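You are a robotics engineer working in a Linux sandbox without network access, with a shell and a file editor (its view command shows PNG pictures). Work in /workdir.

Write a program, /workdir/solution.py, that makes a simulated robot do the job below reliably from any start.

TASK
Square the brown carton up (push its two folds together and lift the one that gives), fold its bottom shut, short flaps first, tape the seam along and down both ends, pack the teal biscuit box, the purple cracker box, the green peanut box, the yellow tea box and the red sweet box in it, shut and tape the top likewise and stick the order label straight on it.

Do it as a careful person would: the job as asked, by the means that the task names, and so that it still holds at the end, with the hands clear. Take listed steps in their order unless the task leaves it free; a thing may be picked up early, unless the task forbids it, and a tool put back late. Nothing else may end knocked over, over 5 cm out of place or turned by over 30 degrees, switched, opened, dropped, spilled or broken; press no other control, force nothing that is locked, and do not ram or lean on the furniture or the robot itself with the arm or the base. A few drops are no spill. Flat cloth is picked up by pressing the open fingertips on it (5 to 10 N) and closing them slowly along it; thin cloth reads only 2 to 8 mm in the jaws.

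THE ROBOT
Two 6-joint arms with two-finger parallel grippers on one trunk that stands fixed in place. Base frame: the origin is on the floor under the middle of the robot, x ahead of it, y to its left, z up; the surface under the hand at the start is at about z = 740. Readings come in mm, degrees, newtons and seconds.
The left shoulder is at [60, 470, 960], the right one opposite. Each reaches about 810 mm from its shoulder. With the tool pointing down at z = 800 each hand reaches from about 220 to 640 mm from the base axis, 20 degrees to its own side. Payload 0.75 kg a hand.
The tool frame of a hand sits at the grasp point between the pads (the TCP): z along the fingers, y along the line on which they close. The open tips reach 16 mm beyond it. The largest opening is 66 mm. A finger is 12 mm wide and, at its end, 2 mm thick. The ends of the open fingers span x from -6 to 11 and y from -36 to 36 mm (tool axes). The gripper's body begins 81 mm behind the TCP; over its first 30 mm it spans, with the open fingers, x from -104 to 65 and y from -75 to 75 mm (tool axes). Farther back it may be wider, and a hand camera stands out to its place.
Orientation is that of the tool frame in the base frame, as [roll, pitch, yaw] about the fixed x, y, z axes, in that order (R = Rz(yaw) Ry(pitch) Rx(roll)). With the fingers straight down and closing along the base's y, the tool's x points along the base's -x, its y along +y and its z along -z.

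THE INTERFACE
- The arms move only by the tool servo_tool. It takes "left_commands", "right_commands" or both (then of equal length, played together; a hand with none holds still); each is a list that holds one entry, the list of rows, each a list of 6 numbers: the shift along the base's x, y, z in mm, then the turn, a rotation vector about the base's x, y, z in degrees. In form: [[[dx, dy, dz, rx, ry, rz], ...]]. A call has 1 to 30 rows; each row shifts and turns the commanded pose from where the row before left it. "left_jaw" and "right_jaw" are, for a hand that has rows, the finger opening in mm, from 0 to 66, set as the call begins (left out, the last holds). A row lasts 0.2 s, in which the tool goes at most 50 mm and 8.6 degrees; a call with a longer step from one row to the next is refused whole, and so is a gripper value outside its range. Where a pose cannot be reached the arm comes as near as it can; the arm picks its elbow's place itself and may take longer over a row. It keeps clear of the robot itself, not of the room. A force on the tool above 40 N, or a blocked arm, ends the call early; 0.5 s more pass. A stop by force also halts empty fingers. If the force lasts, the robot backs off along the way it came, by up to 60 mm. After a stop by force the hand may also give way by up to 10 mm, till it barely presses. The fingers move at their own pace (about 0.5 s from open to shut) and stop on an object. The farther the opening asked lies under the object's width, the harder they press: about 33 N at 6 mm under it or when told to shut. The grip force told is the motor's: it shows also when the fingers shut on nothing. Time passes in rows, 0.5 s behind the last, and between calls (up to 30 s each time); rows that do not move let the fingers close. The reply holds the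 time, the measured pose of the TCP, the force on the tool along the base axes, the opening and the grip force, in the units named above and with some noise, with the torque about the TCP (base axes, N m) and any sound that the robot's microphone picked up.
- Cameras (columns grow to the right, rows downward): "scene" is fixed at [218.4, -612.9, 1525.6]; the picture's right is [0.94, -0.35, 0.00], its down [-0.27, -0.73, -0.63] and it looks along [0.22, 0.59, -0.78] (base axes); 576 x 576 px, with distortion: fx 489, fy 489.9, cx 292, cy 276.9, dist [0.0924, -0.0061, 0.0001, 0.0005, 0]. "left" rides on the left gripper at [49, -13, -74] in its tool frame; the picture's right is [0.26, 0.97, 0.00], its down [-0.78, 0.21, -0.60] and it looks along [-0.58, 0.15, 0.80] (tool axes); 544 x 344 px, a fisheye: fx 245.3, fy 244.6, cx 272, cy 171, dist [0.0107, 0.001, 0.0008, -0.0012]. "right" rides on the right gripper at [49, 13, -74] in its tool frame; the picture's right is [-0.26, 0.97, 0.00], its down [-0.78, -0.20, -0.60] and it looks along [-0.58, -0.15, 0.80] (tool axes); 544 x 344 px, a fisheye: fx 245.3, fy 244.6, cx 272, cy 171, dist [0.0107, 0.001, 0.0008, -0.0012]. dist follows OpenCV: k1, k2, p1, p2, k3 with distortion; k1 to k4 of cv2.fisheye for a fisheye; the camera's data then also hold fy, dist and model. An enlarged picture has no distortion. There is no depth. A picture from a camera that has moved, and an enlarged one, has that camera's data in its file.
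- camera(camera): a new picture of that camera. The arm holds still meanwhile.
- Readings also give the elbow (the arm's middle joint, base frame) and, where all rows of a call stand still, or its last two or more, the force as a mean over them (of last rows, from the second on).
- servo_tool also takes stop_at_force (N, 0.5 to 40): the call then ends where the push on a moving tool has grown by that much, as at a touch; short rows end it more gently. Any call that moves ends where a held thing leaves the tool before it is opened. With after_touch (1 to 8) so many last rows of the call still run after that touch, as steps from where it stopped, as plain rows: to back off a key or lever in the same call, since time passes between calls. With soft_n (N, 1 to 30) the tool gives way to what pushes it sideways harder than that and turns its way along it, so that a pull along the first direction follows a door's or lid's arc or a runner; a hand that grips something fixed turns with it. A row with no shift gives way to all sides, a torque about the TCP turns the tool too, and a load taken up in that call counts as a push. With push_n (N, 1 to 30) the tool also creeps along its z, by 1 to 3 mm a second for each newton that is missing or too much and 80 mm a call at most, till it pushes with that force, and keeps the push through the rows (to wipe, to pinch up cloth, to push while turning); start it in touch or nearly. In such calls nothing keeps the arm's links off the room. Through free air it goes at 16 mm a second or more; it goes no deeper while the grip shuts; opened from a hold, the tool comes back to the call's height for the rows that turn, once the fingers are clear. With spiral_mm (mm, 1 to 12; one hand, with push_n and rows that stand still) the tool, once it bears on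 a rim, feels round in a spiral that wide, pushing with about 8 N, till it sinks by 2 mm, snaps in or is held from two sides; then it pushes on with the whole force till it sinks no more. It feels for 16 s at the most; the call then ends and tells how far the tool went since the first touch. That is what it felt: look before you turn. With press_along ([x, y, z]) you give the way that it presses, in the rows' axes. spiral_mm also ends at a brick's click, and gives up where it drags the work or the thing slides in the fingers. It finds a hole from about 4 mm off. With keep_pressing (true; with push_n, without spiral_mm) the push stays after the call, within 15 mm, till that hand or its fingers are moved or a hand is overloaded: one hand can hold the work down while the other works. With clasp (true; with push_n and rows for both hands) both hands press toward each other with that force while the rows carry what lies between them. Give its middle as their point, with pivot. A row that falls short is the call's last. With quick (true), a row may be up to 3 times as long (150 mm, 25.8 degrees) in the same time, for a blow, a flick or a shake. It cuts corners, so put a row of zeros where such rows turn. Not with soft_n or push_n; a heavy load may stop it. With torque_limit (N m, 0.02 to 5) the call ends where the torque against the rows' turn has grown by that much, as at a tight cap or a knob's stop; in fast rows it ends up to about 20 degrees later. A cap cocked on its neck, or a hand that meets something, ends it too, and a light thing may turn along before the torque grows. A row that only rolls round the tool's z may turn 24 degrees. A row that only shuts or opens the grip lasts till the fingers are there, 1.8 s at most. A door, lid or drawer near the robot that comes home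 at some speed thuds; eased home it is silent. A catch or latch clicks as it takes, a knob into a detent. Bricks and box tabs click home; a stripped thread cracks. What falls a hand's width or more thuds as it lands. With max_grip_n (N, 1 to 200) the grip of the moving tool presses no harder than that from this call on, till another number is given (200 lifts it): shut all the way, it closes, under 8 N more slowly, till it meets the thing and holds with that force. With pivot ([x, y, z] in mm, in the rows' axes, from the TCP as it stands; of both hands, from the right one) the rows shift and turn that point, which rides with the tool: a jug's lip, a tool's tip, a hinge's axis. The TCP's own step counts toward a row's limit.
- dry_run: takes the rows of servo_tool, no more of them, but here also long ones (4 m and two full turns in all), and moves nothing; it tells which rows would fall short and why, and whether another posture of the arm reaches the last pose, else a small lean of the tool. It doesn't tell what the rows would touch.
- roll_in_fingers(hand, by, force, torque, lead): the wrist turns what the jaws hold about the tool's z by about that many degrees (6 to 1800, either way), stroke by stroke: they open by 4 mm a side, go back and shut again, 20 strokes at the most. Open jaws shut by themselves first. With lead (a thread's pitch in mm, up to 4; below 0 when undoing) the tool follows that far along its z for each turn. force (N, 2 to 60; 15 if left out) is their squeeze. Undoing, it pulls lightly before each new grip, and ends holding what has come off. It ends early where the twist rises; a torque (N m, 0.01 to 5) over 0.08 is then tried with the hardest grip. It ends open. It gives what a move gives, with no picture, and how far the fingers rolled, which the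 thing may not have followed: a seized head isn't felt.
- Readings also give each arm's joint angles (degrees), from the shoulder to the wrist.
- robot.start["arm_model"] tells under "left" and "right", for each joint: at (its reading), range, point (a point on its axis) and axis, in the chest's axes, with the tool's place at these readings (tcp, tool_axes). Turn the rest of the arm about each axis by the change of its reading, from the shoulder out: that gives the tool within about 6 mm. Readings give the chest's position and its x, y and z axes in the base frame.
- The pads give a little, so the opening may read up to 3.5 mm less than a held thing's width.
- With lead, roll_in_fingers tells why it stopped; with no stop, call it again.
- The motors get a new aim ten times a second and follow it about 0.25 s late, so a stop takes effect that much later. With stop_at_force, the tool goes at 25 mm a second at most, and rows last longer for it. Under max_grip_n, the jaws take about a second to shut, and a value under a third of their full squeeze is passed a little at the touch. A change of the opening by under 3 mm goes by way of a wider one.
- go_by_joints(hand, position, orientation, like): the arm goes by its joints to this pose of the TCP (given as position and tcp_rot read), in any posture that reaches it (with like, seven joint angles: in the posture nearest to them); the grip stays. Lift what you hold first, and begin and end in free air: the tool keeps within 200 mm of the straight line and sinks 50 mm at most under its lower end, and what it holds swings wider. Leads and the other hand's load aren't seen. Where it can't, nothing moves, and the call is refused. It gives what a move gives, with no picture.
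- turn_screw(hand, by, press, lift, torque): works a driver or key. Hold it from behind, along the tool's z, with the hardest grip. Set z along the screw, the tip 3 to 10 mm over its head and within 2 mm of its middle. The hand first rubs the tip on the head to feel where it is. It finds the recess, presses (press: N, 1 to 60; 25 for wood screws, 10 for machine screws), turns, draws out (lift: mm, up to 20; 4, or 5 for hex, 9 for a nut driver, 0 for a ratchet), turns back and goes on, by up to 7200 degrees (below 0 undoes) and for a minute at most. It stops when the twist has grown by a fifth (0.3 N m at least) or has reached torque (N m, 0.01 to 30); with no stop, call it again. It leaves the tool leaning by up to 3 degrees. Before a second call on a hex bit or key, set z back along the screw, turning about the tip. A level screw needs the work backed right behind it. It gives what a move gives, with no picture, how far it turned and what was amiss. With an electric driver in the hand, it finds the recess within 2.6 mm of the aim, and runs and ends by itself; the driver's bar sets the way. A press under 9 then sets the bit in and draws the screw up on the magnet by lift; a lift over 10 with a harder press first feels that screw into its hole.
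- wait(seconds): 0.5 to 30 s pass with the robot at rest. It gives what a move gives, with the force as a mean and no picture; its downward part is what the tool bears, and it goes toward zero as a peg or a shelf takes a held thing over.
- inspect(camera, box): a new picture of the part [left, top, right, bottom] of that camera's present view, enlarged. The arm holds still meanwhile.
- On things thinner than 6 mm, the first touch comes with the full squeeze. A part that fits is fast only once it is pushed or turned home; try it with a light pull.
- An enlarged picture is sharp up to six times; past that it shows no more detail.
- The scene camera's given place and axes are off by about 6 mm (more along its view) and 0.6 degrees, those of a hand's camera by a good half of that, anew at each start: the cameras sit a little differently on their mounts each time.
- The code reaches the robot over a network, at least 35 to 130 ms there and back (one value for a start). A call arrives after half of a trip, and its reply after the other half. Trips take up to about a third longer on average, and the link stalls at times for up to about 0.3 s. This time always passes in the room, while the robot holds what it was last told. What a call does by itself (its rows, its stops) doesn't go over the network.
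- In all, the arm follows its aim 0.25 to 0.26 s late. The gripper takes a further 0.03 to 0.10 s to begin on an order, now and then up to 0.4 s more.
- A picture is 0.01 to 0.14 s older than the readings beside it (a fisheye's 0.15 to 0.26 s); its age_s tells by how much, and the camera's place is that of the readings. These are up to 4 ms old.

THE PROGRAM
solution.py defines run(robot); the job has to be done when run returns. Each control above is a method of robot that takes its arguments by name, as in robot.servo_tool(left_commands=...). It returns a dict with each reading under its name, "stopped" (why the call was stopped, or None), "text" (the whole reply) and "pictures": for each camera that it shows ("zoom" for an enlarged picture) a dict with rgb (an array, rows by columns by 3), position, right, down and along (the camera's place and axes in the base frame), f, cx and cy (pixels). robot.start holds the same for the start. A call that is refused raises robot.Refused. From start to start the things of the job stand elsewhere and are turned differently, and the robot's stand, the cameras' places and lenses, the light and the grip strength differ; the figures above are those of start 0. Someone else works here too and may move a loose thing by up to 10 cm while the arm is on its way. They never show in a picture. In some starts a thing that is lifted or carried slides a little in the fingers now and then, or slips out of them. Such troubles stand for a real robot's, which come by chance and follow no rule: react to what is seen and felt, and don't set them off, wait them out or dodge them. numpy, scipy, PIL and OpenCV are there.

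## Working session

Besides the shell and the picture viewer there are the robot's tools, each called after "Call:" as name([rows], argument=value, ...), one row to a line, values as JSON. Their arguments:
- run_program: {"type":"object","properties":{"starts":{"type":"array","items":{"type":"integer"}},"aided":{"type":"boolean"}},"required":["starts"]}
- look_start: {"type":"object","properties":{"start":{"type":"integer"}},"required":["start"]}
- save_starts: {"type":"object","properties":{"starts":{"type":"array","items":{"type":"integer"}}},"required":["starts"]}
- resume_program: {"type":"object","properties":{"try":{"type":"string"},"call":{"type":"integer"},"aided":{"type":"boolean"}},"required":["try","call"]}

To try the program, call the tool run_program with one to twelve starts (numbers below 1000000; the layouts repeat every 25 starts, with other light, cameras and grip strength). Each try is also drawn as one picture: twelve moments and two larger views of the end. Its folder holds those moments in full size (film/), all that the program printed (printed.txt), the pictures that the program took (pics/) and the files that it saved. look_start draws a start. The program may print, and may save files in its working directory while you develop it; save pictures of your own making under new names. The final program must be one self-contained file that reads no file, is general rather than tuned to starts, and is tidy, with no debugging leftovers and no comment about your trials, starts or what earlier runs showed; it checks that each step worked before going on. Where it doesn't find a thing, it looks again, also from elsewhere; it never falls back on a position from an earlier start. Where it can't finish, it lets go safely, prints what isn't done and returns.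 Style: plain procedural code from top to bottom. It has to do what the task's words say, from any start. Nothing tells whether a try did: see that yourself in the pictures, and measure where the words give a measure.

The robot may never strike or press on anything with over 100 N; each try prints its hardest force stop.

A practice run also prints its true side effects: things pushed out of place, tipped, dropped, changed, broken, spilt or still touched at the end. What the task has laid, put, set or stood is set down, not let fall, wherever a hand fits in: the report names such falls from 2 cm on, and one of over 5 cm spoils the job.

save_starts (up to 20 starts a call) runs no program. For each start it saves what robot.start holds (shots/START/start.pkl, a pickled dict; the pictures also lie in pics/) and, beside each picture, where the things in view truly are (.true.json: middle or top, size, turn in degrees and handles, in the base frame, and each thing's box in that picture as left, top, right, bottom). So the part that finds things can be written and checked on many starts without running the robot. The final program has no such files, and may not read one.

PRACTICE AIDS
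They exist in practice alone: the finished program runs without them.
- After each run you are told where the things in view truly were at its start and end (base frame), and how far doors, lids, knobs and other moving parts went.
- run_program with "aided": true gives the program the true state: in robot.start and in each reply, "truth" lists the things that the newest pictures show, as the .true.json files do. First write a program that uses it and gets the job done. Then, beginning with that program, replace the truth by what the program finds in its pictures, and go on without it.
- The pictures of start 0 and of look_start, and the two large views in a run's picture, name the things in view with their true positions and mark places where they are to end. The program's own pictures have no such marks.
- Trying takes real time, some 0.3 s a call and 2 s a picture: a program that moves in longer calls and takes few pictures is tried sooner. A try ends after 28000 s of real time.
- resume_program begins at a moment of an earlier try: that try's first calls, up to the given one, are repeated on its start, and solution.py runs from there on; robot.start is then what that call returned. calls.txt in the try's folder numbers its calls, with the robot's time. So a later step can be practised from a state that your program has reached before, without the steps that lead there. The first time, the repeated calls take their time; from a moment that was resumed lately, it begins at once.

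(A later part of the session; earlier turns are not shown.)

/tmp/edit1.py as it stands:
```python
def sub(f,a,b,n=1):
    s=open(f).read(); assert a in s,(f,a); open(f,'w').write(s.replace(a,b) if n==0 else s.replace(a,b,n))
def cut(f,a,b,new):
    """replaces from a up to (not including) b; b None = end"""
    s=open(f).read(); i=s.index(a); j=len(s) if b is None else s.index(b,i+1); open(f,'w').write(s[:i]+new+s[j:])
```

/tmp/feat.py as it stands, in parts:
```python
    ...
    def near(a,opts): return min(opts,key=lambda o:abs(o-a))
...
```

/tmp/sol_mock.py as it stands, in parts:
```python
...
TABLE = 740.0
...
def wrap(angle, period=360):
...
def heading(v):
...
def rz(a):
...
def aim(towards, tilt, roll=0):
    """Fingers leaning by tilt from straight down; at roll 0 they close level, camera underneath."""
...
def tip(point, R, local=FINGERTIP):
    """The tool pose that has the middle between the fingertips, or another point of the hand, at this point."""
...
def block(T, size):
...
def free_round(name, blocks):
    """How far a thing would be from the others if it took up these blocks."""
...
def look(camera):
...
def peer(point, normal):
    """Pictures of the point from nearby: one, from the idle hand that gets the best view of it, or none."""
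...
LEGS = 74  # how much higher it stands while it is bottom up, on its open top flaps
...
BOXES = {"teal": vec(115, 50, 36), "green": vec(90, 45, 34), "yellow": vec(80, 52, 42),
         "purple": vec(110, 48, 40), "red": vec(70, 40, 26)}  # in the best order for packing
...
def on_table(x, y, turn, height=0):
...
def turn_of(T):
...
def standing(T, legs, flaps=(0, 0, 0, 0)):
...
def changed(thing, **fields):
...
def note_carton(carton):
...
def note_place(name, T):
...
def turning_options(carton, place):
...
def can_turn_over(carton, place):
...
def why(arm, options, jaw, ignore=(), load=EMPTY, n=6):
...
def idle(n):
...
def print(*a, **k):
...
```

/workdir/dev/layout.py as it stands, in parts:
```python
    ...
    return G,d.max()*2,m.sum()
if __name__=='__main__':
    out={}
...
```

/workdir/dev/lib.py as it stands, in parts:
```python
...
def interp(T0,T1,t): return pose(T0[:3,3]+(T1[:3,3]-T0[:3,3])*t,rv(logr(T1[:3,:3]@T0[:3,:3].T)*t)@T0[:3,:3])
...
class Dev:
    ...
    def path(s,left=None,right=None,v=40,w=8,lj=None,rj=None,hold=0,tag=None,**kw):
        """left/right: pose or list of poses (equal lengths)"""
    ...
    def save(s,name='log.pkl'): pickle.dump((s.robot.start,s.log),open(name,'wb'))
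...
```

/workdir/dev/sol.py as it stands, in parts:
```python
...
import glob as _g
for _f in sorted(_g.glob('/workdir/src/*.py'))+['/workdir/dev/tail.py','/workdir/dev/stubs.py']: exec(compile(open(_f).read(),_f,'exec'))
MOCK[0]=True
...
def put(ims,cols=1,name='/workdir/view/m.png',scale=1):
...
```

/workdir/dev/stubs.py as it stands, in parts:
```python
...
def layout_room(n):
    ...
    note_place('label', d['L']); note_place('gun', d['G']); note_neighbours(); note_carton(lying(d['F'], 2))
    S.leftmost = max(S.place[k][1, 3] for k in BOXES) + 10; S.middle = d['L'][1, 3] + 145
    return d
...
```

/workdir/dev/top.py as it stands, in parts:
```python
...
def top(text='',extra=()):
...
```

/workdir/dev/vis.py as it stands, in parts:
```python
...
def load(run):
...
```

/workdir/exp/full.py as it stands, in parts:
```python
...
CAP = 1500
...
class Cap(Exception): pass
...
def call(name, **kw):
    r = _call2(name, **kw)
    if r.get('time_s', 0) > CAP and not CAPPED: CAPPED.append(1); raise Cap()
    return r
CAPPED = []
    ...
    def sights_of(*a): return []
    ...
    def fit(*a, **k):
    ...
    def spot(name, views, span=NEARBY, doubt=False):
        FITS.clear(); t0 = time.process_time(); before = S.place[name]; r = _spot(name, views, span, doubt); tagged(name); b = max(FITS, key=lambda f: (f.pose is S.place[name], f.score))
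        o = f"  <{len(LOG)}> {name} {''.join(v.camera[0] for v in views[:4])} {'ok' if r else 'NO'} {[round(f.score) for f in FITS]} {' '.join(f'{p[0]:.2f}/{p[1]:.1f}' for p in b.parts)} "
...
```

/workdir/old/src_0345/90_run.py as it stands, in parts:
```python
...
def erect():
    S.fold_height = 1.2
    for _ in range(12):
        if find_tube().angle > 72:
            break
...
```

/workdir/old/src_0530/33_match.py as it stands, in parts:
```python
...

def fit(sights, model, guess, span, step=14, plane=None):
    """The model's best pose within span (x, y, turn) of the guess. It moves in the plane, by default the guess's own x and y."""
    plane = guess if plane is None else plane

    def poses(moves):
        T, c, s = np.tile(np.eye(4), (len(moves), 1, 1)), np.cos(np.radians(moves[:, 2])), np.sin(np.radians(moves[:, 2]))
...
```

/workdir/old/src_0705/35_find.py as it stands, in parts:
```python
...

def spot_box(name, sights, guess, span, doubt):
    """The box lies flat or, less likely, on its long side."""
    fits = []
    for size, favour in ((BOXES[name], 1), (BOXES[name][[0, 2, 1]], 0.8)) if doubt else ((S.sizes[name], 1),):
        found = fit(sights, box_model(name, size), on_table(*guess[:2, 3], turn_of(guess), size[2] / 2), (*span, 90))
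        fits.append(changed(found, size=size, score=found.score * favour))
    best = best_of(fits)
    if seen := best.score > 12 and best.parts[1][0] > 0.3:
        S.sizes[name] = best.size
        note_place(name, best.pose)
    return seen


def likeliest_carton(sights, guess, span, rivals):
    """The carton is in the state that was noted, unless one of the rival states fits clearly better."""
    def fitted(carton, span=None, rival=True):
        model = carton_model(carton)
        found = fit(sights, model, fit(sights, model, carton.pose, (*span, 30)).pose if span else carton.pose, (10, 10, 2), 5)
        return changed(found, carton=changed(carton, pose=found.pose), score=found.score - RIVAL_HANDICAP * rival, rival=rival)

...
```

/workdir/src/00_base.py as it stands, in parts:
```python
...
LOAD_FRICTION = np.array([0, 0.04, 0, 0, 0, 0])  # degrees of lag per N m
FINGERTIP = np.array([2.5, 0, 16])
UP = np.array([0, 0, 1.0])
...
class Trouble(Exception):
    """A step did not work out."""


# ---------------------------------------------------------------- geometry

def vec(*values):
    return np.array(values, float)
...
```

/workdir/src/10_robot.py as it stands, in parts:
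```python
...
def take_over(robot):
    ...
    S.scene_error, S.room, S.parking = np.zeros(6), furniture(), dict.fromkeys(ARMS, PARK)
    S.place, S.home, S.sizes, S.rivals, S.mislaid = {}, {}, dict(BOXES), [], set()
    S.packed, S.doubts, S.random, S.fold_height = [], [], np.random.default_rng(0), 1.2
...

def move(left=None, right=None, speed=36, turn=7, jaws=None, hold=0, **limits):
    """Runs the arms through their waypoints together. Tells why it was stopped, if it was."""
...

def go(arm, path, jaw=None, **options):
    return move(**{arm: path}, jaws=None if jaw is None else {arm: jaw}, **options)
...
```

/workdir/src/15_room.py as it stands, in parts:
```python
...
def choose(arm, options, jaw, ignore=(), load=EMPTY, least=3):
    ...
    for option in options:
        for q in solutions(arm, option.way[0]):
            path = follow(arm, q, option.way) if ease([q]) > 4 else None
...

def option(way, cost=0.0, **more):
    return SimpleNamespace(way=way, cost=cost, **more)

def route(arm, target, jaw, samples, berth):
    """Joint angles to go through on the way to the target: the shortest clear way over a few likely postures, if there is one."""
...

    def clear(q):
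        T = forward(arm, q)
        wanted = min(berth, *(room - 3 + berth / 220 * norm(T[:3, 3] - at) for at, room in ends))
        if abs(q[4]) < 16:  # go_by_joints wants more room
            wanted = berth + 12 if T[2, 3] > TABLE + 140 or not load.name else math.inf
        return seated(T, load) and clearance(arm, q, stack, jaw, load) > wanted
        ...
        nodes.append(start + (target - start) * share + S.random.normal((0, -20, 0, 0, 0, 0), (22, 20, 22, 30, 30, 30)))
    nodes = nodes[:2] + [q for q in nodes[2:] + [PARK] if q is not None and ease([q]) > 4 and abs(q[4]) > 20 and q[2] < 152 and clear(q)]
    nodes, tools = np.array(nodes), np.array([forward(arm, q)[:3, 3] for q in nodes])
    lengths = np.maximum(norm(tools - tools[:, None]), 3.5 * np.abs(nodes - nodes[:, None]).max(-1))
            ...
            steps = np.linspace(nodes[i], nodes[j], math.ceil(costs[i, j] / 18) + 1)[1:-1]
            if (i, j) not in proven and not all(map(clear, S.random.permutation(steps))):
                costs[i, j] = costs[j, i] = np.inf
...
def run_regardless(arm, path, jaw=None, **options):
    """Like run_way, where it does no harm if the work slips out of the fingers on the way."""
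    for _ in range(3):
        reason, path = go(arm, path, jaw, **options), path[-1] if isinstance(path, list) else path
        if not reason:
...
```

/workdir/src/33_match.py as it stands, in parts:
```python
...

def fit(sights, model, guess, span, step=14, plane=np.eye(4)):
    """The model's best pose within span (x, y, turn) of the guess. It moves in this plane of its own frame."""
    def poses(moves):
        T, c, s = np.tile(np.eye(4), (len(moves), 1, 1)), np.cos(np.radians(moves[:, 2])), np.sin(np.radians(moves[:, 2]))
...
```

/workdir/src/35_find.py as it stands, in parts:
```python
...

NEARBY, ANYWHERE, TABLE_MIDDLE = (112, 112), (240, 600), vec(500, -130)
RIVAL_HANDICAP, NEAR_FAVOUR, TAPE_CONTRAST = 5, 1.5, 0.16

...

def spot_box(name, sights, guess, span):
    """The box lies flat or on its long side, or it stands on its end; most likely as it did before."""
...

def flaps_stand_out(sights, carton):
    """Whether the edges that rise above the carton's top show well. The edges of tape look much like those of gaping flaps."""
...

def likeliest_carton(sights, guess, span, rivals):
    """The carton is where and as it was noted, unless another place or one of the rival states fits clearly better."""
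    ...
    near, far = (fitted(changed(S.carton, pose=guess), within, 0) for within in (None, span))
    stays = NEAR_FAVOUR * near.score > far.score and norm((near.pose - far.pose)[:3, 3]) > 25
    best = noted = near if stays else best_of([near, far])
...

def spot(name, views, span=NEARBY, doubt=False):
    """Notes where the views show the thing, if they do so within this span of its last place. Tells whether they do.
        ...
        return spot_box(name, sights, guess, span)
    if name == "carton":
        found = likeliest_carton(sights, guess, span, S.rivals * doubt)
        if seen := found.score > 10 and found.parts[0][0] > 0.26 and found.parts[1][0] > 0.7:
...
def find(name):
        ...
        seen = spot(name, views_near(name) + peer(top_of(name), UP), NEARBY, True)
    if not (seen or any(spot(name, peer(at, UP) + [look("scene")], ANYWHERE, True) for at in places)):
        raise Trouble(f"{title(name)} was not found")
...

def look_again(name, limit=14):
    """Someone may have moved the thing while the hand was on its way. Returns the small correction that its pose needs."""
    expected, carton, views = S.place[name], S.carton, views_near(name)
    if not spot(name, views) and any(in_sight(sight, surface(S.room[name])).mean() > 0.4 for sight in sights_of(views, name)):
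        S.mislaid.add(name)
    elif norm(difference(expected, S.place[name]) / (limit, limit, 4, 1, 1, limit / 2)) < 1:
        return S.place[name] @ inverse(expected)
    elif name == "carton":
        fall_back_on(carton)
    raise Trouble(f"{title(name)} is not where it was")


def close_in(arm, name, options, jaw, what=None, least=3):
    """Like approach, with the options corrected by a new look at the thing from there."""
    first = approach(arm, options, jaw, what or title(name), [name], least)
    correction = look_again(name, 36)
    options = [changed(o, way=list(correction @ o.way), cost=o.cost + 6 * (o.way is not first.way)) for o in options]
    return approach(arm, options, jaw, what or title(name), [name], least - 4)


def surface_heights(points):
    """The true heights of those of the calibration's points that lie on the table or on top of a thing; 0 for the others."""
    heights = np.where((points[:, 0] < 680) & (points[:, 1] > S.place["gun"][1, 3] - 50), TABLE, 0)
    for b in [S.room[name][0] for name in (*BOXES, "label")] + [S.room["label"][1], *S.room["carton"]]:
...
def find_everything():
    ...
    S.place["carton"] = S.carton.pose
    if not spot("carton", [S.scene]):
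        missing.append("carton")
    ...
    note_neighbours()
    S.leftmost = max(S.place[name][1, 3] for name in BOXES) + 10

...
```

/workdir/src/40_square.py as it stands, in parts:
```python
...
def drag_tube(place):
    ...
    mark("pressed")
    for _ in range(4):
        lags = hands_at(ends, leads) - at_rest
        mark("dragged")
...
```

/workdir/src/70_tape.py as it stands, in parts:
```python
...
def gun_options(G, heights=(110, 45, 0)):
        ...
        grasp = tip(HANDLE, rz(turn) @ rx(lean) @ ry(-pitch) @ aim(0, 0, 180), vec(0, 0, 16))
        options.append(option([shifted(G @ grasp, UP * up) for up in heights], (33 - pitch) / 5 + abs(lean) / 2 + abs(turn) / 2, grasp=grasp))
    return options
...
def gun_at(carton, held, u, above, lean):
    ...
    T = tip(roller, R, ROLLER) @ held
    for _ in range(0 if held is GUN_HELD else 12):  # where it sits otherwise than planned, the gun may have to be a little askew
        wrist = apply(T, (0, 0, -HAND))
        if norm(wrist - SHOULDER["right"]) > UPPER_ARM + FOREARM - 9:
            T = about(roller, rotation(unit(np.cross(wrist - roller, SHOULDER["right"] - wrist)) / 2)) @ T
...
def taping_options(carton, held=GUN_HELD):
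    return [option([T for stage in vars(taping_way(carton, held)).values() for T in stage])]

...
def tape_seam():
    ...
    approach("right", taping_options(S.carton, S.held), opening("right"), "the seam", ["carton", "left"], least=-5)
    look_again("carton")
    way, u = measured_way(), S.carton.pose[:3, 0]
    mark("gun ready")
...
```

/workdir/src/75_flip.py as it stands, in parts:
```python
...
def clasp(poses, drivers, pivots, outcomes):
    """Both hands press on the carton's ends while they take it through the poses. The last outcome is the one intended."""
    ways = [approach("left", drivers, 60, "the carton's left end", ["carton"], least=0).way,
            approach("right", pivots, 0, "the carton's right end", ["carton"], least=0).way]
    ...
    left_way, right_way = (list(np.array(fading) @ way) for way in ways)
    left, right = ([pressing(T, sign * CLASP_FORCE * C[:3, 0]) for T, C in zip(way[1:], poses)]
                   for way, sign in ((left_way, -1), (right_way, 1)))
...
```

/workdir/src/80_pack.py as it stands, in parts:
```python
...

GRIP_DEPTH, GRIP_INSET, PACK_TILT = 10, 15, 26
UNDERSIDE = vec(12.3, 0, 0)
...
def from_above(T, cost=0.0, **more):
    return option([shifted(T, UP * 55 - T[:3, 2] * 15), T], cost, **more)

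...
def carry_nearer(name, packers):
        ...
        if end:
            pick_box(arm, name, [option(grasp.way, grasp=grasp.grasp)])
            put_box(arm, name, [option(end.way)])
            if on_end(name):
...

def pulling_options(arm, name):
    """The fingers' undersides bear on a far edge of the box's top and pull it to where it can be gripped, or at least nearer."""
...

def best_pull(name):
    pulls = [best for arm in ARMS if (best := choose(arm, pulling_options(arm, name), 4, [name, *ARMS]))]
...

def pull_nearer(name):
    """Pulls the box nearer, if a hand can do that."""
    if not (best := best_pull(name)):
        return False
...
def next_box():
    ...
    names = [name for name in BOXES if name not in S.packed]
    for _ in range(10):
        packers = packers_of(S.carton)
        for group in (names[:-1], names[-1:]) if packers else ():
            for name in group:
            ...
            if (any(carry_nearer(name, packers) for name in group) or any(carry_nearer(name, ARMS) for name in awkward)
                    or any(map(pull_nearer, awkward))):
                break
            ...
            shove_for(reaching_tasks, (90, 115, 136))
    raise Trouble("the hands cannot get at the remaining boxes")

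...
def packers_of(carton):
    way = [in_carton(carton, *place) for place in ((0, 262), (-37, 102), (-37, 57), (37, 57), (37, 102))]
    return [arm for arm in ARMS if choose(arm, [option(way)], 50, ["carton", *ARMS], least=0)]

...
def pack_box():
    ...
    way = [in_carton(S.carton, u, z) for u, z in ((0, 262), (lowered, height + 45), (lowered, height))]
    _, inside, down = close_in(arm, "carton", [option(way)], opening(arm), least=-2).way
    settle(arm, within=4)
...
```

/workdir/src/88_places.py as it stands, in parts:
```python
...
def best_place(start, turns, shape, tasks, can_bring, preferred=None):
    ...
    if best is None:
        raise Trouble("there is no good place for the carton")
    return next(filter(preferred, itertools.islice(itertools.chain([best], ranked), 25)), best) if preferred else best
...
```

```bash
cd /workdir; cp -r src old/src_0930; python3 - <<'E'
exec(open('/workdir/tools/edit1.py').read())
# ---- move
cut('src/10_robot.py','def move(left=None','def go(arm','''def rows_for(paths, speed, turn):
    """The rows of the arms' commands, each with the state that it leaves. A nearly straight elbow moves slowly."""
    rows = spell_out({arm: (S.q[arm], S.force[arm]) for arm in paths}, paths, speed, turn)
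    plan, last = [], {arm: (S.command[arm], S.slack[arm], S.trim[arm]) for arm in paths}
    for k in range(1, len(next(iter(rows.values())))):
        now, steps, parts = {}, {}, 1
        for arm in paths:
            q, force = rows[arm][k]
            change = q - rows[arm][k - 1][0]
            slack = np.clip(last[arm][1] + change / 0.25, -1, 1)
            trim = last[arm][2] * np.exp(-np.abs(change) / 15)
            now[arm] = servo_pose(arm, q, force, slack, trim), slack, trim
            steps[arm] = step = difference(last[arm][0], now[arm][0])
            elbow = abs(change[2]) / np.interp(q[2], (30, 45, 70), (1.2, 2.5, 15)) if S.load[arm].weight > HEAVY else 0
            parts = max(parts, math.ceil(max(norm(step[:3]) / 49, norm(step[3:]) / 8.5, elbow)))
        plan += [{arm: (steps[arm] / parts, stepped(last[arm][0], steps[arm] * part / parts), *now[arm][1:], *rows[arm][k])
                  for arm in paths} for part in range(1, parts + 1)]
        last = now
    return plan


def move(left=None, right=None, speed=36, turn=7, jaws=None, hold=0, patience=2, **limits):
    """Runs the arms through their waypoints together. Tells why it was stopped, if it was.

    In an outstretched arm with a heavy load the joints' friction may read as a large force, so that arm goes on more slowly.
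    """
    paths = {arm: path if isinstance(path, list) else [path] for arm, path in zip(ARMS, (left, right)) if path is not None}
    plan = rows_for(paths, speed, turn)
    plan += [{arm: (np.zeros(6), *plan[-1][arm][1:]) for arm in paths}] * hold
    while batch := plan[:30]:
        arguments = {arm + "_commands": [[row[arm][0].tolist() for row in batch]] for arm in paths}
        arguments.update({arm + "_jaw": float(width) for arm, width in (jaws or {}).items()})
        for arm in paths:
            S.command[arm], S.slack[arm], S.trim[arm], S.q[arm], S.force[arm] = batch[-1][arm][1:]
        reply = call("servo_tool", **arguments, **limits)
        short = re.search(r"row (\\d+):.*short by ([\\d.]+) mm", reply["text"])
        if reply["stopped"] or short and float(short[2]) > 10:
            for arm in paths:
                restart_from_reading(arm)
            forced = re.search(r"row (\\d+).*force on the tool", reply["stopped"] or "")
            if forced and patience and all(S.load[arm].weight > HEAVY and S.q[arm][2] < 58 for arm in paths):
                rest = {arm: [row[arm][-2:] for row in plan[int(forced[1]) - 1:]] for arm in paths}
                return move(**rest, speed=speed / 2, turn=turn / 2, jaws=jaws, patience=patience - 1, **limits)
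            return reply["stopped"] or "out of reach"
        done = int(short[1]) if short else len(batch)
        for arm in paths:
            S.command[arm], S.slack[arm], S.trim[arm], S.q[arm], S.force[arm] = batch[done - 1][arm][1:]
        plan = plan[done:]
    return None


''')
sub('src/10_robot.py','''    for _ in range(3):
        off = [arm''','''    for _ in range(4):
        off = [arm''')
sub('src/10_robot.py','S.place, S.home, S.sizes, S.rivals, S.mislaid = {}, {}, dict(BOXES), [], set()','S.place, S.home, S.doubted, S.sizes, S.rivals, S.mislaid = {}, {}, {}, dict(BOXES), [], set()')
sub('src/00_base.py','FINGERTIP = np','HEAVY = 3  # a load of more newtons than this strains the arm\nFINGERTIP = np')
sub('src/00_base.py','''    """A step did not work out."""
''','''    """A step did not work out."""


class Stuck(Trouble):
    """No way was found to do a step with the things where they are."""
''')
# ---- wrists
sub('src/15_room.py','for q in solutions(arm, option.way[0]):','for q in solutions(arm, option.way[0])[:option.wrists]:')
cut('src/15_room.py','def option(way','def route','''def option(way, cost=0.0, wrists=2, **more):
    return SimpleNamespace(way=way, cost=cost, wrists=wrists, **more)


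def laden(way, cost=0.0, **more):
    """An option for a hand with a box or the gun in it, which cannot go through the straight wrist."""
    return option(way, cost, 1, **more)


''')
sub('src/15_room.py','''    def clear(q):
        T = forward(arm, q)
        wanted = min(berth, *(room - 3 + berth / 220 * norm(T[:3, 3] - at) for at, room in ends))
        if abs(q[4]) < 16:  # go_by_joints wants more room
''','''    def clear(q, flips=False):
        T = forward(arm, q)
        wanted = min(berth, *(room - 3 + berth / 220 * norm(T[:3, 3] - at) for at, room in ends))
        if flips and abs(q[4]) < 16:  # go_by_joints wants more room
''')
sub('src/15_room.py','''    nodes = nodes[:2] + [q for q in nodes[2:] + [PARK] if q is not None and ease([q]) > 4 and abs(q[4]) > 20 and q[2] < 152 and clear(q)]
''','''    nodes = nodes[:2] + [q for q in nodes[2:] + [PARK] if q is not None and ease([q]) > 4 and q[2] < 152
                         and max(q[4] * np.sign((start[4], target[4]))) > 20 and clear(q)]
''')
sub('src/15_room.py','''            if (i, j) not in proven and not all(map(clear, S.random.permutation(steps))):''','''            if (i, j) not in proven and not all(clear(q, nodes[i, 4] * nodes[j, 4] < 0) for q in S.random.permutation(steps)):''')
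sub('src/70_tape.py','options.append(option([shifted(G @ grasp','options.append(laden([shifted(G @ grasp')
sub('src/70_tape.py','''    return [option([T for stage in vars(taping_way(carton, held)).values() for T in stage])]''','''    """Better the less the arm has to stretch."""
    way = [T for stage in vars(taping_way(carton, held)).values() for T in stage]
    return [laden(way, max(0, max(norm(apply(T, (0, 0, -HAND)) - SHOULDER["right"]) for T in way) - 568) / 1.5)]''')
sub('src/70_tape.py','range(0 if held is GUN_HELD else 12)','range(0 if held is GUN_HELD else 14)')
sub('src/70_tape.py','UPPER_ARM + FOREARM - 9','UPPER_ARM + FOREARM - 13')
sub('src/70_tape.py','''    look_again("carton")
''','''    look_again("carton", 24)
''')
sub('src/80_pack.py','return option([shifted(T, UP * 55','return laden([shifted(T, UP * 55')
sub('src/80_pack.py','[option(grasp.way, grasp=grasp.grasp)]','[laden(grasp.way, grasp=grasp.grasp)]')
sub('src/80_pack.py','[option(end.way)]','[laden(end.way)]')
sub('src/80_pack.py','if choose(arm, [option(way)], 50','if choose(arm, [laden(way)], 50')
sub('src/80_pack.py','close_in(arm, "carton", [option(way)]','close_in(arm, "carton", [laden(way)]')
# ---- fit along the base axes
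sub('src/33_match.py','''def fit(sights, model, guess, span, step=14, plane=np.eye(4)):
    """The model's best pose within span (x, y, turn) of the guess. It moves in this plane of its own frame."""
    def poses''','''def fit(sights, model, guess, span, step=14, plane=None):
    """The model's best pose within span (x, y, turn) of the guess. It moves in this plane of its own frame, or else level."""
    plane = pose(R=guess[:3, :3].T) if plane is None else plane

    def poses''')
# ---- finding
f='src/35_find.py'
sub(f,'''NEARBY, ANYWHERE, TABLE_MIDDLE = (112, 112), (240, 600), vec(500, -130)
RIVAL_HANDICAP, NEAR_FAVOUR, TAPE_CONTRAST = 5, 1.5, 0.16''','''NEARBY, ANYWHERE, TABLE_MIDDLE = (112, 112), (240, 600), vec(500, -130)
RIVAL_HANDICAP, TAPE_CONTRAST = 5, 0.16''')
cut(f,'def spot_box','def flaps_stand_out','''def spot_box(name, sights, guess, span, doubt):
    """In doubt, the box may also have tipped on to its long side or its end. Glare may take the colour out of it."""
    fits = []
    for size in BOXES[name][[[0, 1, 2], [0, 2, 1], [2, 1, 0]]] if doubt else [S.sizes[name]]:
        found = fit(sights, box_model(name, size), on_table(*guess[:2, 3], turn_of(guess), size[2] / 2), (*span, 90))
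        fits.append(changed(found, size=size, score=found.score * (1 if (size == S.sizes[name]).all() else 0.77)))
    best = best_of(fits)
    (edges, _), (colour, _), _ = best.parts
    if seen := best.score > 15 and edges > 0.33 and (colour > 0.18 or edges > 0.55 and not moved(S.place[name], best.pose)):
        S.sizes[name] = best.size
        note_place(name, best.pose)
    return seen


def moved(before, after, limit=14):
    return norm(difference(before, after) / (limit, limit, 4, 1, 1, limit / 2)) > 1


''')
sub(f,'def likeliest_carton(sights, guess, span, rivals):','def likeliest_carton(sights, guess, span, rivals, trust):')
sub(f,'NEAR_FAVOUR * near.score','trust * near.score')
cut(f,'def spot(name, views','    if name == "carton":\n        found = likeliest','''def spot(name, views, span=NEARBY, doubt=False, trust=1.5):
    """Notes where the views show the thing, if they do so within this span of its last place. Tells whether they do.

    In doubt, the carton may also be in one of the rival states. The boxes and the carton lie to the left of the gun.
    """
    sights, guess = sights_of(views, name), S.place[name]
    if span == ANYWHERE:
        y, across = (TABLE_MIDDLE[1], span[1]) if name in ("label", "gun") else (S.middle + 100, 340)
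        guess, span = pose((TABLE_MIDDLE[0], y, guess[2, 3]), guess[:3, :3]), (span[0], across)
    if name in BOXES:
        return spot_box(name, sights, guess, span, doubt)
''')
sub(f,'S.rivals * doubt)','S.rivals * doubt, trust)')
sub(f,'''    if not (seen or any(spot(name, peer(at, UP) + [look("scene")], ANYWHERE, True) for at in places)):''','''    more_views = (peer(at, UP) + [look("scene")] for at in places)
    if not (seen or any(spot(name, views, span, True) for views in more_views for span in (NEARBY, ANYWHERE))):''')
cut(f,'def look_again','def close_in','''def look_again(name, limit=14):
    """Someone may have moved the thing while the hand was on its way. Returns the small correction that its pose needs.

    If a clear look has since shown that it had not moved the last time, the arms are only in the cameras' way.
    """
    expected, carton, views = S.place[name], S.carton, views_near(name)
    confirmed = name in S.doubted and not moved(S.doubted.pop(name), expected)
    if spot(name, views, trust=3):
        if not moved(expected, S.place[name], limit):
            return S.place[name] @ inverse(expected)
    elif all(in_sight(sight, surface(S.room[name])).mean() < 0.4 for sight in sights_of(views, name)):
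        return np.eye(4)
    if confirmed:
        note_carton(carton) if name == "carton" else note_place(name, expected)
        return np.eye(4)
    S.doubted[name] = expected
    S.mislaid.add(name)
    if name == "carton":
        fall_back_on(carton)
    raise Trouble(f"{title(name)} is not where it was")


''')
sub(f,'if not spot("carton", [S.scene]):','if not spot("carton", [S.scene], trust=1):')
sub(f,'S.leftmost = max(S.place[name][1, 3] for name in BOXES) + 10','S.leftmost = max(surface(S.room[name])[:, 1].max() for name in BOXES) - 20  # the table may end just beyond the boxes')
# ---- clasp
cut('src/75_flip.py','    ways = [approach("left", drivers','    left, right = (','''    left_way = approach("left", drivers, 60, "the carton's left end", ["carton"], least=0).way
    right_way = approach("right", pivots, 0, "the carton's right end", ["carton"], least=0).way
    look_again("carton", 45)
''')
sub('exp/full.py','def spot(name, views, span=NEARBY, doubt=False):','def spot(name, views, span=NEARBY, doubt=False, trust=1.5):',0)
sub('exp/full.py','r = _spot(name, views, span, doubt)','r = _spot(name, views, span, doubt, trust)')
sub('exp/full.py',"if r.get('time_s', 0) > CAP and not CAPPED","if (r.get('time_s', 0) > CAP or time.process_time() > 600) and not CAPPED")
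sub('dev/stubs.py',"S.leftmost = max(S.place[k][1, 3] for k in BOXES) + 10;","S.leftmost = max(surface(S.room[k])[:, 1].max() for k in BOXES) - 20; S.doubted = {};")
E
sed -n 40,60p src/75_flip.py; grep -n "leftmost" src/*.py | cut -c1-160; grep -n "def choose" -A3 src/15_room.py | head -3; cat tools/mock2.py | head -60
```

```text
        if R[0, 2] > 0.42 and body[body[:, 2] < wall + 15, 0].max(initial=-math.inf) < -18:
            options.append(option(clasp_way(poses, -1, itertools.repeat(R)), 25 * (1 - R[0, 2])))
    return options


def clasp(poses, drivers, pivots, outcomes):
    """Both hands press on the carton's ends while they take it through the poses. The last outcome is the one intended."""
    left_way = approach("left", drivers, 60, "the carton's left end", ["carton"], least=0).way
    right_way = approach("right", pivots, 0, "the carton's right end", ["carton"], least=0).way
    look_again("carton", 45)
    left, right = ([pressing(T, sign * CLASP_FORCE * C[:3, 0]) for T, C in zip(way[1:], poses)]
                   for way, sign in ((left_way, -1), (right_way, 1)))
    settle(*ARMS)
    S.rivals = outcomes
    S.mislaid.add("carton")
    both([left_way[1], left[0]], [right_way[1], right[0]], speed=6, hold=2)
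    mark("clasped")
    both(left[1:], right[1:], speed=11, turn=5, hold=2)
    mark("moved")
    both(left_way[-2:], right_way[-2:], speed=8)
    note_carton(S.rivals.pop())
src/35_find.py:234:    S.leftmost = max(surface(S.room[name])[:, 1].max() for name in BOXES) - 20  # the table may end just beyond the boxes
src/80_pack.py:78:        if max(reach) < 690 and y < S.leftmost and (room := free_round(name, [block(T, S.sizes[name])])) > 20:
src/88_places.py:73:        if room > 15 and y < S.leftmost - 60:
109:def choose(arm, options, jaw, ignore=(), load=EMPTY, least=3):
110-    """The best of several options, each with a way of poses and a cost; None if the arm can follow none of them.
111-
"""runs solution.py against a kinematic stand-in"""
import sys,os,copy,pickle;import numpy as np;os.chdir('/tmp')
g={};exec(compile(open(os.environ.get('SOL','/workdir/solution.py')).read(),os.environ.get('SOL','/workdir/solution.py'),'exec'),g);g['MOCK'][0]=True
from types import SimpleNamespace;G=SimpleNamespace(**g);S=G.S
class Robot:
    Refused=KeyError
    def __init__(s):
        s.start=pickle.load(open(f'/workdir/shots/{sys.argv[1] if len(sys.argv)>1 else 2}/start.pkl','rb'));s.r=s.start;s.t=0;s.n=0;s.pics=dict(s.start['pictures'])
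        s.q={a:np.delete(np.array(s.r[a+'_joint angles']),2) for a in G.ARMS};s.cmd={a:G.forward(a,s.q[a]) for a in G.ARMS};s.jaw={a:66 for a in G.ARMS}
    def sync(s,S,log):
        s.r=S.reading;s.cmd=copy.deepcopy(S.command);s.q={a:G.nearest(a,s.cmd[a],S.q[a]) for a in G.ARMS};s.n=len(log);s.jaw={a:s.r[a+'_gripper_width'] for a in G.ARMS}
    def reply(s):
        r={k:v for k,v in s.r.items() if k not in('truth','pictures')};r['stopped']=None;r['text']='';r['time_s']=round(s.t,1);r['pictures']={}
        for a in G.ARMS:
            q=S.q[a]-S.offset[a];T=G.forward(a,q)
            r[a+'_position']=list(T[:3,3]);r[a+'_tcp_rot']=list(G.Rotation.from_matrix(T[:3,:3]).as_euler('xyz',degrees=True));r[a+'_joint angles']=list(np.insert(q,2,0));r[a+'_gripper_width']=s.jaw[a]
        return r
    def servo_tool(s,**k):
        s.n+=1;seq={a:[s.q[a]] for a in G.ARMS}
        for a in G.ARMS:
            s.jaw[a]=k.get(a+'_jaw',s.jaw[a]) if k.get(a+'_jaw')!=0 else g['mock_width'](a);rows=k.get(a+'_commands',[[]])[0];worst=99;q5=99;jump=0
            for w in rows:
                assert np.linalg.norm(w[:3])<=50 and np.linalg.norm(w[3:])<=8.6
                s.cmd[a]=G.stepped(s.cmd[a],np.array(w));q=G.nearest(a,s.cmd[a],s.q[a])
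                if q is None: worst=-99;continue
                jump=max(jump,np.abs(q-s.q[a]).max());s.q[a]=q;worst=min(worst,G.margin(q),72-q[1]);q5=min(q5,abs(q[4]));seq[a].append(q)
            if rows: n=len(rows)
            if worst<2 or jump>20: print(f'!! call {s.n} {a} margin {worst:.0f} q5 {q5:.0f} jump {jump:.0f}',s.q[a],s.cmd[a][:3,3])
        s.t+=.2*n+.6
        if 'check_rows' in g: g['check_rows'](s.n,seq,s.jaw)
        return s.reply()
    def go_by_joints(s,hand,position,orientation,like):
        s.n+=1;s.cmd[hand]=G.pose(position,G.Rotation.from_euler('xyz',orientation,degrees=True).as_matrix());s.q[hand]=G.nearest(hand,s.cmd[hand],np.delete(np.array(like),2));return s.reply()
    def wait(s,seconds): s.n+=1;s.t+=seconds;return s.reply()
    def camera(s,camera,**k): s.n+=1;return {'pictures':{camera:s.pics[camera],'zoom':s.pics[camera]},'stopped':None,'text':''}
    inspect=camera
R=Robot();g['run'](R);print('mock ok, time',round(R.t),'calls',R.n)
```

```bash
cd /workdir; python3 - <<'E'
exec(open('/workdir/tools/edit1.py').read())
sub('src/75_flip.py','look_again("carton", 45)','look_again("carton", 36)')
f='src/80_pack.py'
cut(f,'def pulling_options','def pull_nearer','''def pulling_options(arm, name, berth):
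    """The fingers' undersides bear on a far edge of the box's top and pull it to where it can be gripped, or at least nearer.

    It is to end this far from the other things.
    """
    T, size = S.place[name], S.sizes[name]
    outwards, options = heading(T[:3, 3] - SHOULDER[arm]), []
    for side, slant, distance in itertools.product(range(4), (0, -18, 18, -35, 35), (45, 80, 120)):
        edge = T @ pose(R=rz(90 * side)) @ pose((size[side % 2] / 2, 0, size[2] / 2))
        pull = rz(turn_of(edge) + slant)[:, 0] * -distance
        x, y, _ = T[:3, 3] + pull
        before, after = (norm(at - SHOULDER[arm][:2]) for at in (T[:2, 3], (x, y)))
        if abs(wrap(turn_of(edge) - outwards)) > 75 or before > 780 or after < 400 or x < 310 or y > max(S.leftmost - 6, T[1, 3] + 2):
            continue
        room = free_round(name, [block(shifted(T, pull), size)])
        if room < berth or free_round(name, [block(shifted(T, pull * t), size) for t in (0.25, 0.5, 0.75)]) < 5:
            continue
        if not ((handy := within_reach(name, round(x / 8) * 8, round(y / 8) * 8, round(turn_of(T) / 4) * 4)) or after < before - 35):
            continue
        cost = max(after - 540, 0) / 4 - min(room, 35) / 2 + distance / 20 + abs(slant) / 8 - 30 * handy
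        for along, swing, tilt in itertools.product((0, -0.28, 0.28), (0, -20, 20), (38, 46, 54, 62, 69)):
            press = tip(apply(edge, (0, along * size[1 - side % 2], 0)), aim(outwards + swing, tilt), UNDERSIDE)
            askew, end = abs(wrap(turn_of(edge) - outwards - swing)), shifted(press, pull)
            if askew < 60:
                way = [shifted(press, UP * 40), press, end, shifted(end, UP * 50)]
                options.append(option(way, cost + askew / 10 + abs(along) * 12 + max(0, tilt - 50) / 2, arm=arm))
    return options


def best_pull(name, berth):
    pulls = [best for arm in ARMS if (best := choose(arm, pulling_options(arm, name, berth), 4, [name, *ARMS]))]
    return best_of(pulls) if pulls else None


''')
sub(f,'''def pull_nearer(name):
    """Pulls the box nearer, if a hand can do that."""
    if not (best := best_pull(name)):''','''def pull_nearer(name, berth):
    """Pulls the box nearer, if a hand can do that."""
    if not (best := best_pull(name, berth)):''')
sub(f,'for group in (names[:-1], names[-1:]) if packers else ():','for group, berth in ((names[:-1], ROOMY), (names[-1:], ROOMY), (names, 8)) if packers else ():')
sub(f,'any(map(pull_nearer, awkward))','any(pull_nearer(name, berth) for name in awkward)')
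sub(f,'GRIP_DEPTH, GRIP_INSET, PACK_TILT = 10, 15, 26','GRIP_DEPTH, GRIP_INSET, PACK_TILT, ROOMY = 10, 15, 26, 26')
sub(f,'    for _ in range(10):\n        packers','    for _ in range(12):\n        packers')
sub(f,'raise Trouble("the hands cannot get at the remaining boxes")','raise Stuck("the hands cannot get at the remaining boxes")')
sub('src/88_places.py','best_pull(name)','best_pull(name, ROOMY)')
sub('src/88_places.py','raise Trouble("there is no good place','raise Stuck("there is no good place')
E
cat > dev/packsim.py <<'E'
import sys,time,signal; sys.path.insert(0,'/workdir/dev')
import sol; from sol import *
from top import top
g=sol.next_box.__globals__; acts=[]; rng=None
def noisy(T,p,a): return on_table(*(T[:2,3]+rng.normal(0,p,2)),turn_of(T)+rng.normal(0,a),T[2,3]-TABLE)
def settle_box(name,T,p,a):
    for _ in range(30):
        N=noisy(T,p,a)
        if free_round(name,[block(N,S.sizes[name])])>0: return note_place(name,N)
    note_place(name,T)
class Moved(Exception): pass
first=[True]
def disturb(name):
    if first[0]:
        first[0]=False
        if rng.random()<.6:
            for _ in range(50):
                a=rng.uniform(0,360); N=noisy(shifted(S.place[name],rz(a)[:,0]*rng.uniform(40,100)),0,8)
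                if free_round(name,[block(N,S.sizes[name])])>8 and 290<N[0,3]<700 and N[1,3]<S.leftmost+10: note_place(name,N); acts.append('MOVED'); raise Moved()
def pick_box(arm,name,options):
    disturb(name); b=choose(arm,options,jaw_for(name),[name,*ARMS]); S.held=b.grasp; del S.room[name]
def put_box(arm,name,places): settle_box(name,places[0].way[1]@inverse(S.held),3,3); acts.append('carry'+name[0])
def pull_nearer(name,*a):
    if not (b:=best_pull(name,*a)): return False
    settle_box(name,shifted(S.place[name],(b.way[2]-b.way[1])[:3,3]),6,8); acts.append(f'pull{name[0]}{a[0] if a[0]<20 else ""}'); return True
def slide_carton(place): note_carton(changed(S.carton,pose=noisy(place,5,3))); acts.append('SLIDE')
for f in (pick_box,put_box,pull_nearer,slide_carton): g[f.__name__]=f
if 'nudge' in g:
    def nudge(name):
        if not (b:=g['best_nudge'](name)): return False
        settle_box(name,shifted(S.place[name],b.push),5,8); acts.append('NUDGE'+name[0]); return True
    g['nudge']=nudge
def alarm(*a): raise Trouble('cpu')
signal.signal(signal.SIGALRM,alarm)
CF='/workdir/dev/bottomup.pkl'; C=pickle.load(open(CF,'rb')) if os.path.exists(CF) else {}
def trial(n,seed):
    global rng; rng=np.random.default_rng(1000*seed+n); acts.clear(); first[0]=True; idle(n); t0=time.process_time(); signal.alarm(150)
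    try:
        if n%25 not in C: C[n%25]=best_place(S.carton.pose,CLOSING_TURNS,(LEGS,),closing_tasks,lambda p:True)
        note_carton(standing(noisy(C[n%25]@pose((0,10,0)),5,3),LEGS,[90]*4))
        note_carton(standing(noisy(packing_place(S.carton),5,2.5),0)); t1=time.process_time()
        acts.append(f'[{S.carton.pose[0,3]:.0f},{S.carton.pose[1,3]:.0f} h{turn_of(S.carton.pose):.0f} {t1-t0:.0f}s]')
        while len(S.packed)<5:
            try: name,arm=next_box(); pick_box(arm,name,packing_grasps(name,S.place[name]))
            except Moved: continue
            S.packed.append(name); acts.append(name[0].upper()+arm[0])
        res='ok'
    except Trouble as e:
        res='FAIL '+str(e); Image.fromarray(top(f'{n}/{seed} lm {S.leftmost:.0f}')).save(f'/tmp/pf_{n}_{seed}.png'); pickle.dump(dict(vars(S)),open(f'/tmp/pf_{n}_{seed}.pkl','wb'))
    signal.alarm(0); print(n,seed,res,' '.join(acts),f'{time.process_time()-t0:.0f}s',flush=True)
if __name__=='__main__':
    for a in sys.argv[1:]: trial(*map(int,a.split('/')))
E
python3 tools/build.py >/dev/null; head -20 dev/sol.py; rm -f /tmp/pf_*; export OMP_NUM_THREADS=1 OPENBLAS_NUM_THREADS=1; (timeout 560 python3 dev/packsim.py $(for n in $(seq 0 2 24); do echo $n/0; done) > /tmp/ps0 2>&1 & timeout 560 python3 dev/packsim.py $(for n in $(seq 1 2 23); do echo $n/0; done) > /tmp/ps1 2>&1; wait); cat /tmp/ps0 /tmp/ps1 | sort -n | cut -c1-170
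```

```text
"""from sol import * : the program's functions for offline work"""
import glob as _g
for _f in sorted(_g.glob('/workdir/src/*.py'))+['/workdir/dev/tail.py','/workdir/dev/stubs.py']: exec(compile(open(_f).read(),_f,'exec'))
MOCK[0]=True
from PIL import Image
import json,time
def put(ims,cols=1,name='/workdir/view/m.png',scale=1):
    h=max(i.shape[0] for i in ims);w=max(i.shape[1] for i in ims);R=(len(ims)+cols-1)//cols
    M=np.zeros((h*R,w*cols,3),np.uint8)
    for k,i in enumerate(ims):
        if i.ndim==2: i=np.dstack([i]*3)
        M[k//cols*h:k//cols*h+i.shape[0],k%cols*w:k%cols*w+i.shape[1]]=i
    if scale!=1: M=cv2.resize(M,None,fx=scale,fy=scale,interpolation=cv2.INTER_AREA)
    Image.fromarray(M).save(name)
def getlog(run): return pickle.load(open(logfile(run),'rb'))
def logviews(log,final=None,run=None):
    """views of all pictures in a log; final = state whose calibration to use"""
    V=[];files=sorted((f for f in _g.glob(f'/workdir/runs/{run}/pics/*.png') if '/000_' not in f),key=lambda f:int(f.split('/')[-1].split('_')[0]))
    for n,(name,kw,r,st) in enumerate(log):
        if name in('camera','inspect'):
                                                                    ^^
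                                                                    ^^
    CF='/workdir/dev/bottomup.pkl'; C=pickle.load(open(CF,'rb')) if os.path.exists(CF) else {}
    CF='/workdir/dev/bottomup.pkl'; C=pickle.load(open(CF,'rb')) if os.path.exists(CF) else {}
  File "/workdir/dev/packsim.py", line 35, in <module>
  File "/workdir/dev/packsim.py", line 35, in <module>
NameError: name 'os' is not defined. Did you forget to import 'os'?
NameError: name 'os' is not defined. Did you forget to import 'os'?
Traceback (most recent call last):
Traceback (most recent call last):
```

```bash
cd /workdir; sed -i 's/^import sys,time,signal;/import sys,time,signal,os;/' dev/packsim.py; export OMP_NUM_THREADS=1 OPENBLAS_NUM_THREADS=1; (timeout 560 python3 dev/packsim.py $(for n in $(seq 0 2 24); do echo $n/0; done) > /tmp/ps0 2>&1 & timeout 560 python3 dev/packsim.py $(for n in $(seq 1 2 23); do echo $n/0; done) > /tmp/ps1 2>&1; wait); cat /tmp/ps0 /tmp/ps1 | sort -n | cut -c1-170
```

```text
0 0 ok [416,-133 h137 35s] carryt Tr carryg Gr carryp Pr pullr pully carryr Rr SLIDE pully Yr 51s
1 0 ok [408,-225 h137 15s] Tr Gr carryp Pr pully carryr Rr pully8 Yr 18s
2 0 FAIL the hands cannot get at the remaining boxes [363,-1 h83 12s] MOVED Gl Pl pully Yl Rl SLIDE SLIDE SLIDE SLIDE SLIDE SLIDE SLIDE SLIDE SLIDE SLIDE SLIDE carryt 30s
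3 0 ok [392,-232 h141 11s] MOVED Tr Pr carryg Gr carryy Yr carryr Rr 12s
4 0 FAIL there is no good place for the carton  26s
5 0 ok [377,-4 h90 19s] MOVED Pl carryy Yl pullt carryt Tl pullg Rl pullg Gl 21s
6 0 ok [414,-125 h145 52s] carryt carryp Pr carryt Tr carryy Yr carryr Rr SLIDE pullg pullg Gr 104s
7 0 ok [371,-12 h88 19s] MOVED Gl Pl carryt Tl carryy Yl Rl 20s
8 0 ok [373,-22 h80 23s] MOVED Tl Yl Pl pullg Gl pullr Rr 24s
9 0 ok [378,-4 h79 21s] Tl Yl Pl pullg Gl Rl 21s
10 0 ok [376,-11 h80 13s] Tl Yl Pl pullg Gl Rl 14s
11 0 ok [392,-191 h79 17s] MOVED Pr carryt Tr carryg Gr Rr pully SLIDE pully carryy Yr 56s
12 0 ok [399,-122 h133 17s] carryt Tr carryg Gr carryy Yr carryp Pr carryr Rr 18s
13 0 ok [395,-203 h143 18s] Tr carryp Pr pully carryy Yr carryr pullg carryg carryg Gr Rr 20s
14 0 ok [360,-12 h93 17s] Yl Pl carryt Tl carryg Gl carryr Rl 18s
15 0 ok [392,-127 h132 31s] MOVED carryp Pr carryt Tr carryy carryy Yr pullg Gr carryr Rr 32s
16 0 ok [380,-1 h89 19s] Yl Pl carryt Tl pullg Gl carryr Rl 20s
17 0 ok [389,-159 h136 24s] Tr carryp Pr pullg carryg Gr pullr pully carryy Yr carryr Rr 27s
18 0 ok [389,-160 h132 41s] carryt Tr carryy Yr carryp Pr pullg pullr carryr Rr SLIDE carryg Gr 47s
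19 0 ok [412,-187 h138 26s] carryt Tr carryg Gr carryp Pr pully carryy Yr carryr Rr 27s
20 0 ok [377,-8 h89 21s] MOVED Gl Pl carryt Tl carryy Yl pullr Rl 22s
21 0 ok [383,-10 h78 14s] MOVED Tl Yl Pl pullg Gl pullr Rl 14s
22 0 FAIL there is no good place for the carton  24s
23 0 ok [403,-228 h125 74s] MOVED Tr carryy Yr carryp Pr pullg carryg Gr carryr Rr 76s
24 0 ok [374,-12 h89 17s] Gl Yl Pl pullt Tl pullr carryr Rl 18s
```

```bash
cd /workdir; cat > /tmp/d4.py <<'E'
import sys; sys.path.insert(0,'/workdir/dev')
from sol import *
from top import top
ims=[]
for k in ('4_0','22_0','2_0'):
    vars(S).update(pickle.load(open(f'/tmp/pf_{k}.pkl','rb'))); print(k,S.carton.legs,S.carton.pose[:2,3].round(),round(turn_of(S.carton.pose)),S.leftmost); ims.append(top(k))
    if S.carton.legs:
        poses,dr,pv=turning_options(S.carton,S.carton.pose); print(can_turn_over(S.carton,S.carton.pose)); why('left',dr,60,['carton','right'],n=2); why('right',pv,0,['carton','left'],n=2)
put(ims,3)
E
timeout 300 python3 /tmp/d4.py
```

```text
4_0 74 [366. -79.] 153 390.3059162524995
False
    20: ease 23 q [  76   27  100 -125   38  -72]..[ 89  41 109 -68  68 152] bench -14
    2: ease 23 q [ 76  27 100  54 -68 -34]..[ 89  41 109 112 -38 152] bench -14
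    0: no path; reachable yynnnnnnnnnnnnnyyy
    1: no path; reachable yynnnnnnnnnnnnnyyy
22_0 74 [ 363. -105.] 144 311.77814326216264
False
    34: ease 16 q [ 73  26 103  42 -64 -45]..[ 83  39 111 105 -32 159] bench -12
    35: ease 16 q [ 73  25 101  42 -64 -77]..[ 81  39 110 107 -30 159] bench -12
    6: ease 9 q [16 40 33 47 80 55]..[ 18  60  75  48 102  76] gun 10
    5: ease 7 q [16 41 31 47 80 -5]..[ 18  61  75  48 103  17] 
2_0 0 [420. -18.] 91 334.7022386053231
```

View /workdir/view/m.png

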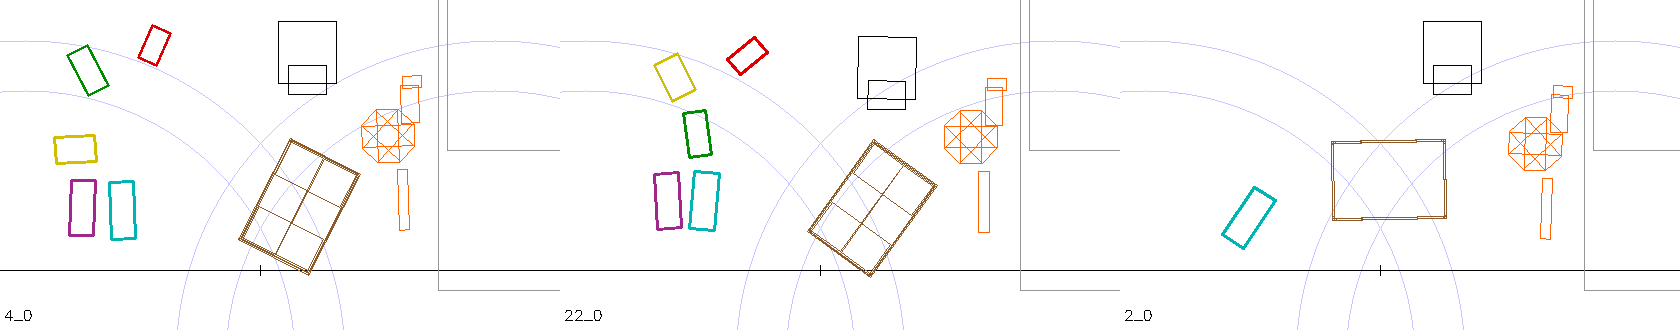

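```bash
cd /workdir; cat > /tmp/d2.py <<'E'
import sys; sys.path.insert(0,'/workdir/dev')
import packsim as P
from sol import *
from top import top
ims=[]
def sc(place):
    ims.append(top()); n='teal'; pk=packers_of(S.carton)
    print(S.carton.pose[:2,3].round(),round(turn_of(S.carton.pose)),'->',place[:2,3],turn_of(place),'teal',S.place[n][:2,3].round(),round(turn_of(S.place[n])),pk,packer_for(n,S.place[n],ARMS,10),can_grip(n),bool(best_pull(n,26)))
    for arm in ARMS:
        for gr in any_grasps(n,S.place[n]):
            if b:=choose(arm,[gr],66,[n,*ARMS],least=5): print('  ',arm,b.score,b.first.round(),gr.grasp[:3,2].round(2))
    if len(ims)==3: put(ims,3); sys.exit()
    P.slide_carton(place)
P.g['slide_carton']=sc
P.trial(2,0)
E
timeout 300 python3 /tmp/d2.py
```

```text
[363.  -1.] 83 -> [415. -30.] 90.0 teal [333. 167.] 4 ['left', 'right'] None False False
[419. -20.] 85 -> [415. -30.] 115.0 teal [333. 167.] 4 ['right'] left True False
   left 23.4042488198572 [ 56.  16. 114. -23.  43.  76.] [ 0.3  0.  -0.9]
   left 26.717661615725145 [  57.   16.  115.  -23.   42. -103.] [ 0.3  0.  -0.9]
   left 25.610511388273547 [ 65.  16. 121. -52.  41. 108.] [ 0.6  0.  -0.8]
   left 24.010261415488937 [ 72.  20. 125. -73.  49. 133.] [ 0.7  0.  -0.7]
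   left 28.24833176584063 [ 52.  18. 109.  -0.  53.  55.] [ 0.  0. -1.]
   left 27.557761656183075 [  52.   17.  110.   -0.   53. -124.] [ 0.  0. -1.]
   left 26.29666025493858 [ 61.  14. 118. -24.  43.  82.] [ 0.3  0.  -0.9]
   left 24.2401624509762 [ 70.  15. 124. -51.  43. 113.] [ 0.6  0.  -0.8]
[406. -38.] 118 -> [415. -30.] 90.0 teal [333. 167.] 4 ['right'] left True False
   left 29.487991954858114 [ 48.  21. 104.  -0.  55.  51.] [ 0.  0. -1.]
   left 28.71750301158916 [  48.   20.  105.   -0.   55. -128.] [ 0.  0. -1.]
   left 27.5747799749453 [ 56.  16. 114. -23.  43.  76.] [ 0.3  0.  -0.9]
   left 27.30077325202212 [  57.   16.  115.  -23.   42. -103.] [ 0.3  0.  -0.9]
   left 25.610511388273547 [ 65.  16. 121. -52.  41. 108.] [ 0.6  0.  -0.8]
   left 24.010261415488937 [ 72.  20. 125. -73.  49. 133.] [ 0.7  0.  -0.7]
   left 28.24833176584063 [ 52.  18. 109.  -0.  53.  55.] [ 0.  0. -1.]
   left 27.557761656183075 [  52.   17.  110.   -0.   53. -124.] [ 0.  0. -1.]
   left 26.29666025493858 [ 61.  14. 118. -24.  43.  82.] [ 0.3  0.  -0.9]
   left 24.2401624509762 [ 70.  15. 124. -51.  43. 113.] [ 0.6  0.  -0.8]
   left 28.71750301158916 [  48.   20.  105.   -0.   55. -128.] [ 0.  0. -1.]
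   left 29.487991954858114 [ 48.  21. 104.  -0.  55.  51.] [ 0.  0. -1.]
   left 22.280397815423036 [  41.   29.   92.   13.   72. -141.] [-0.3  0.  -0.9]
   left 19.8198337438309 [41. 30. 91. 13. 72. 39.] [-0.3  0.  -0.9]
   left 23.98577845332444 [  45.   24.   99.   -0.   57. -132.] [ 0.  0. -1.]
   left 21.164689048905313 [44. 24. 98. -0. 58. 48.] [ 0.  0. -1.]
```

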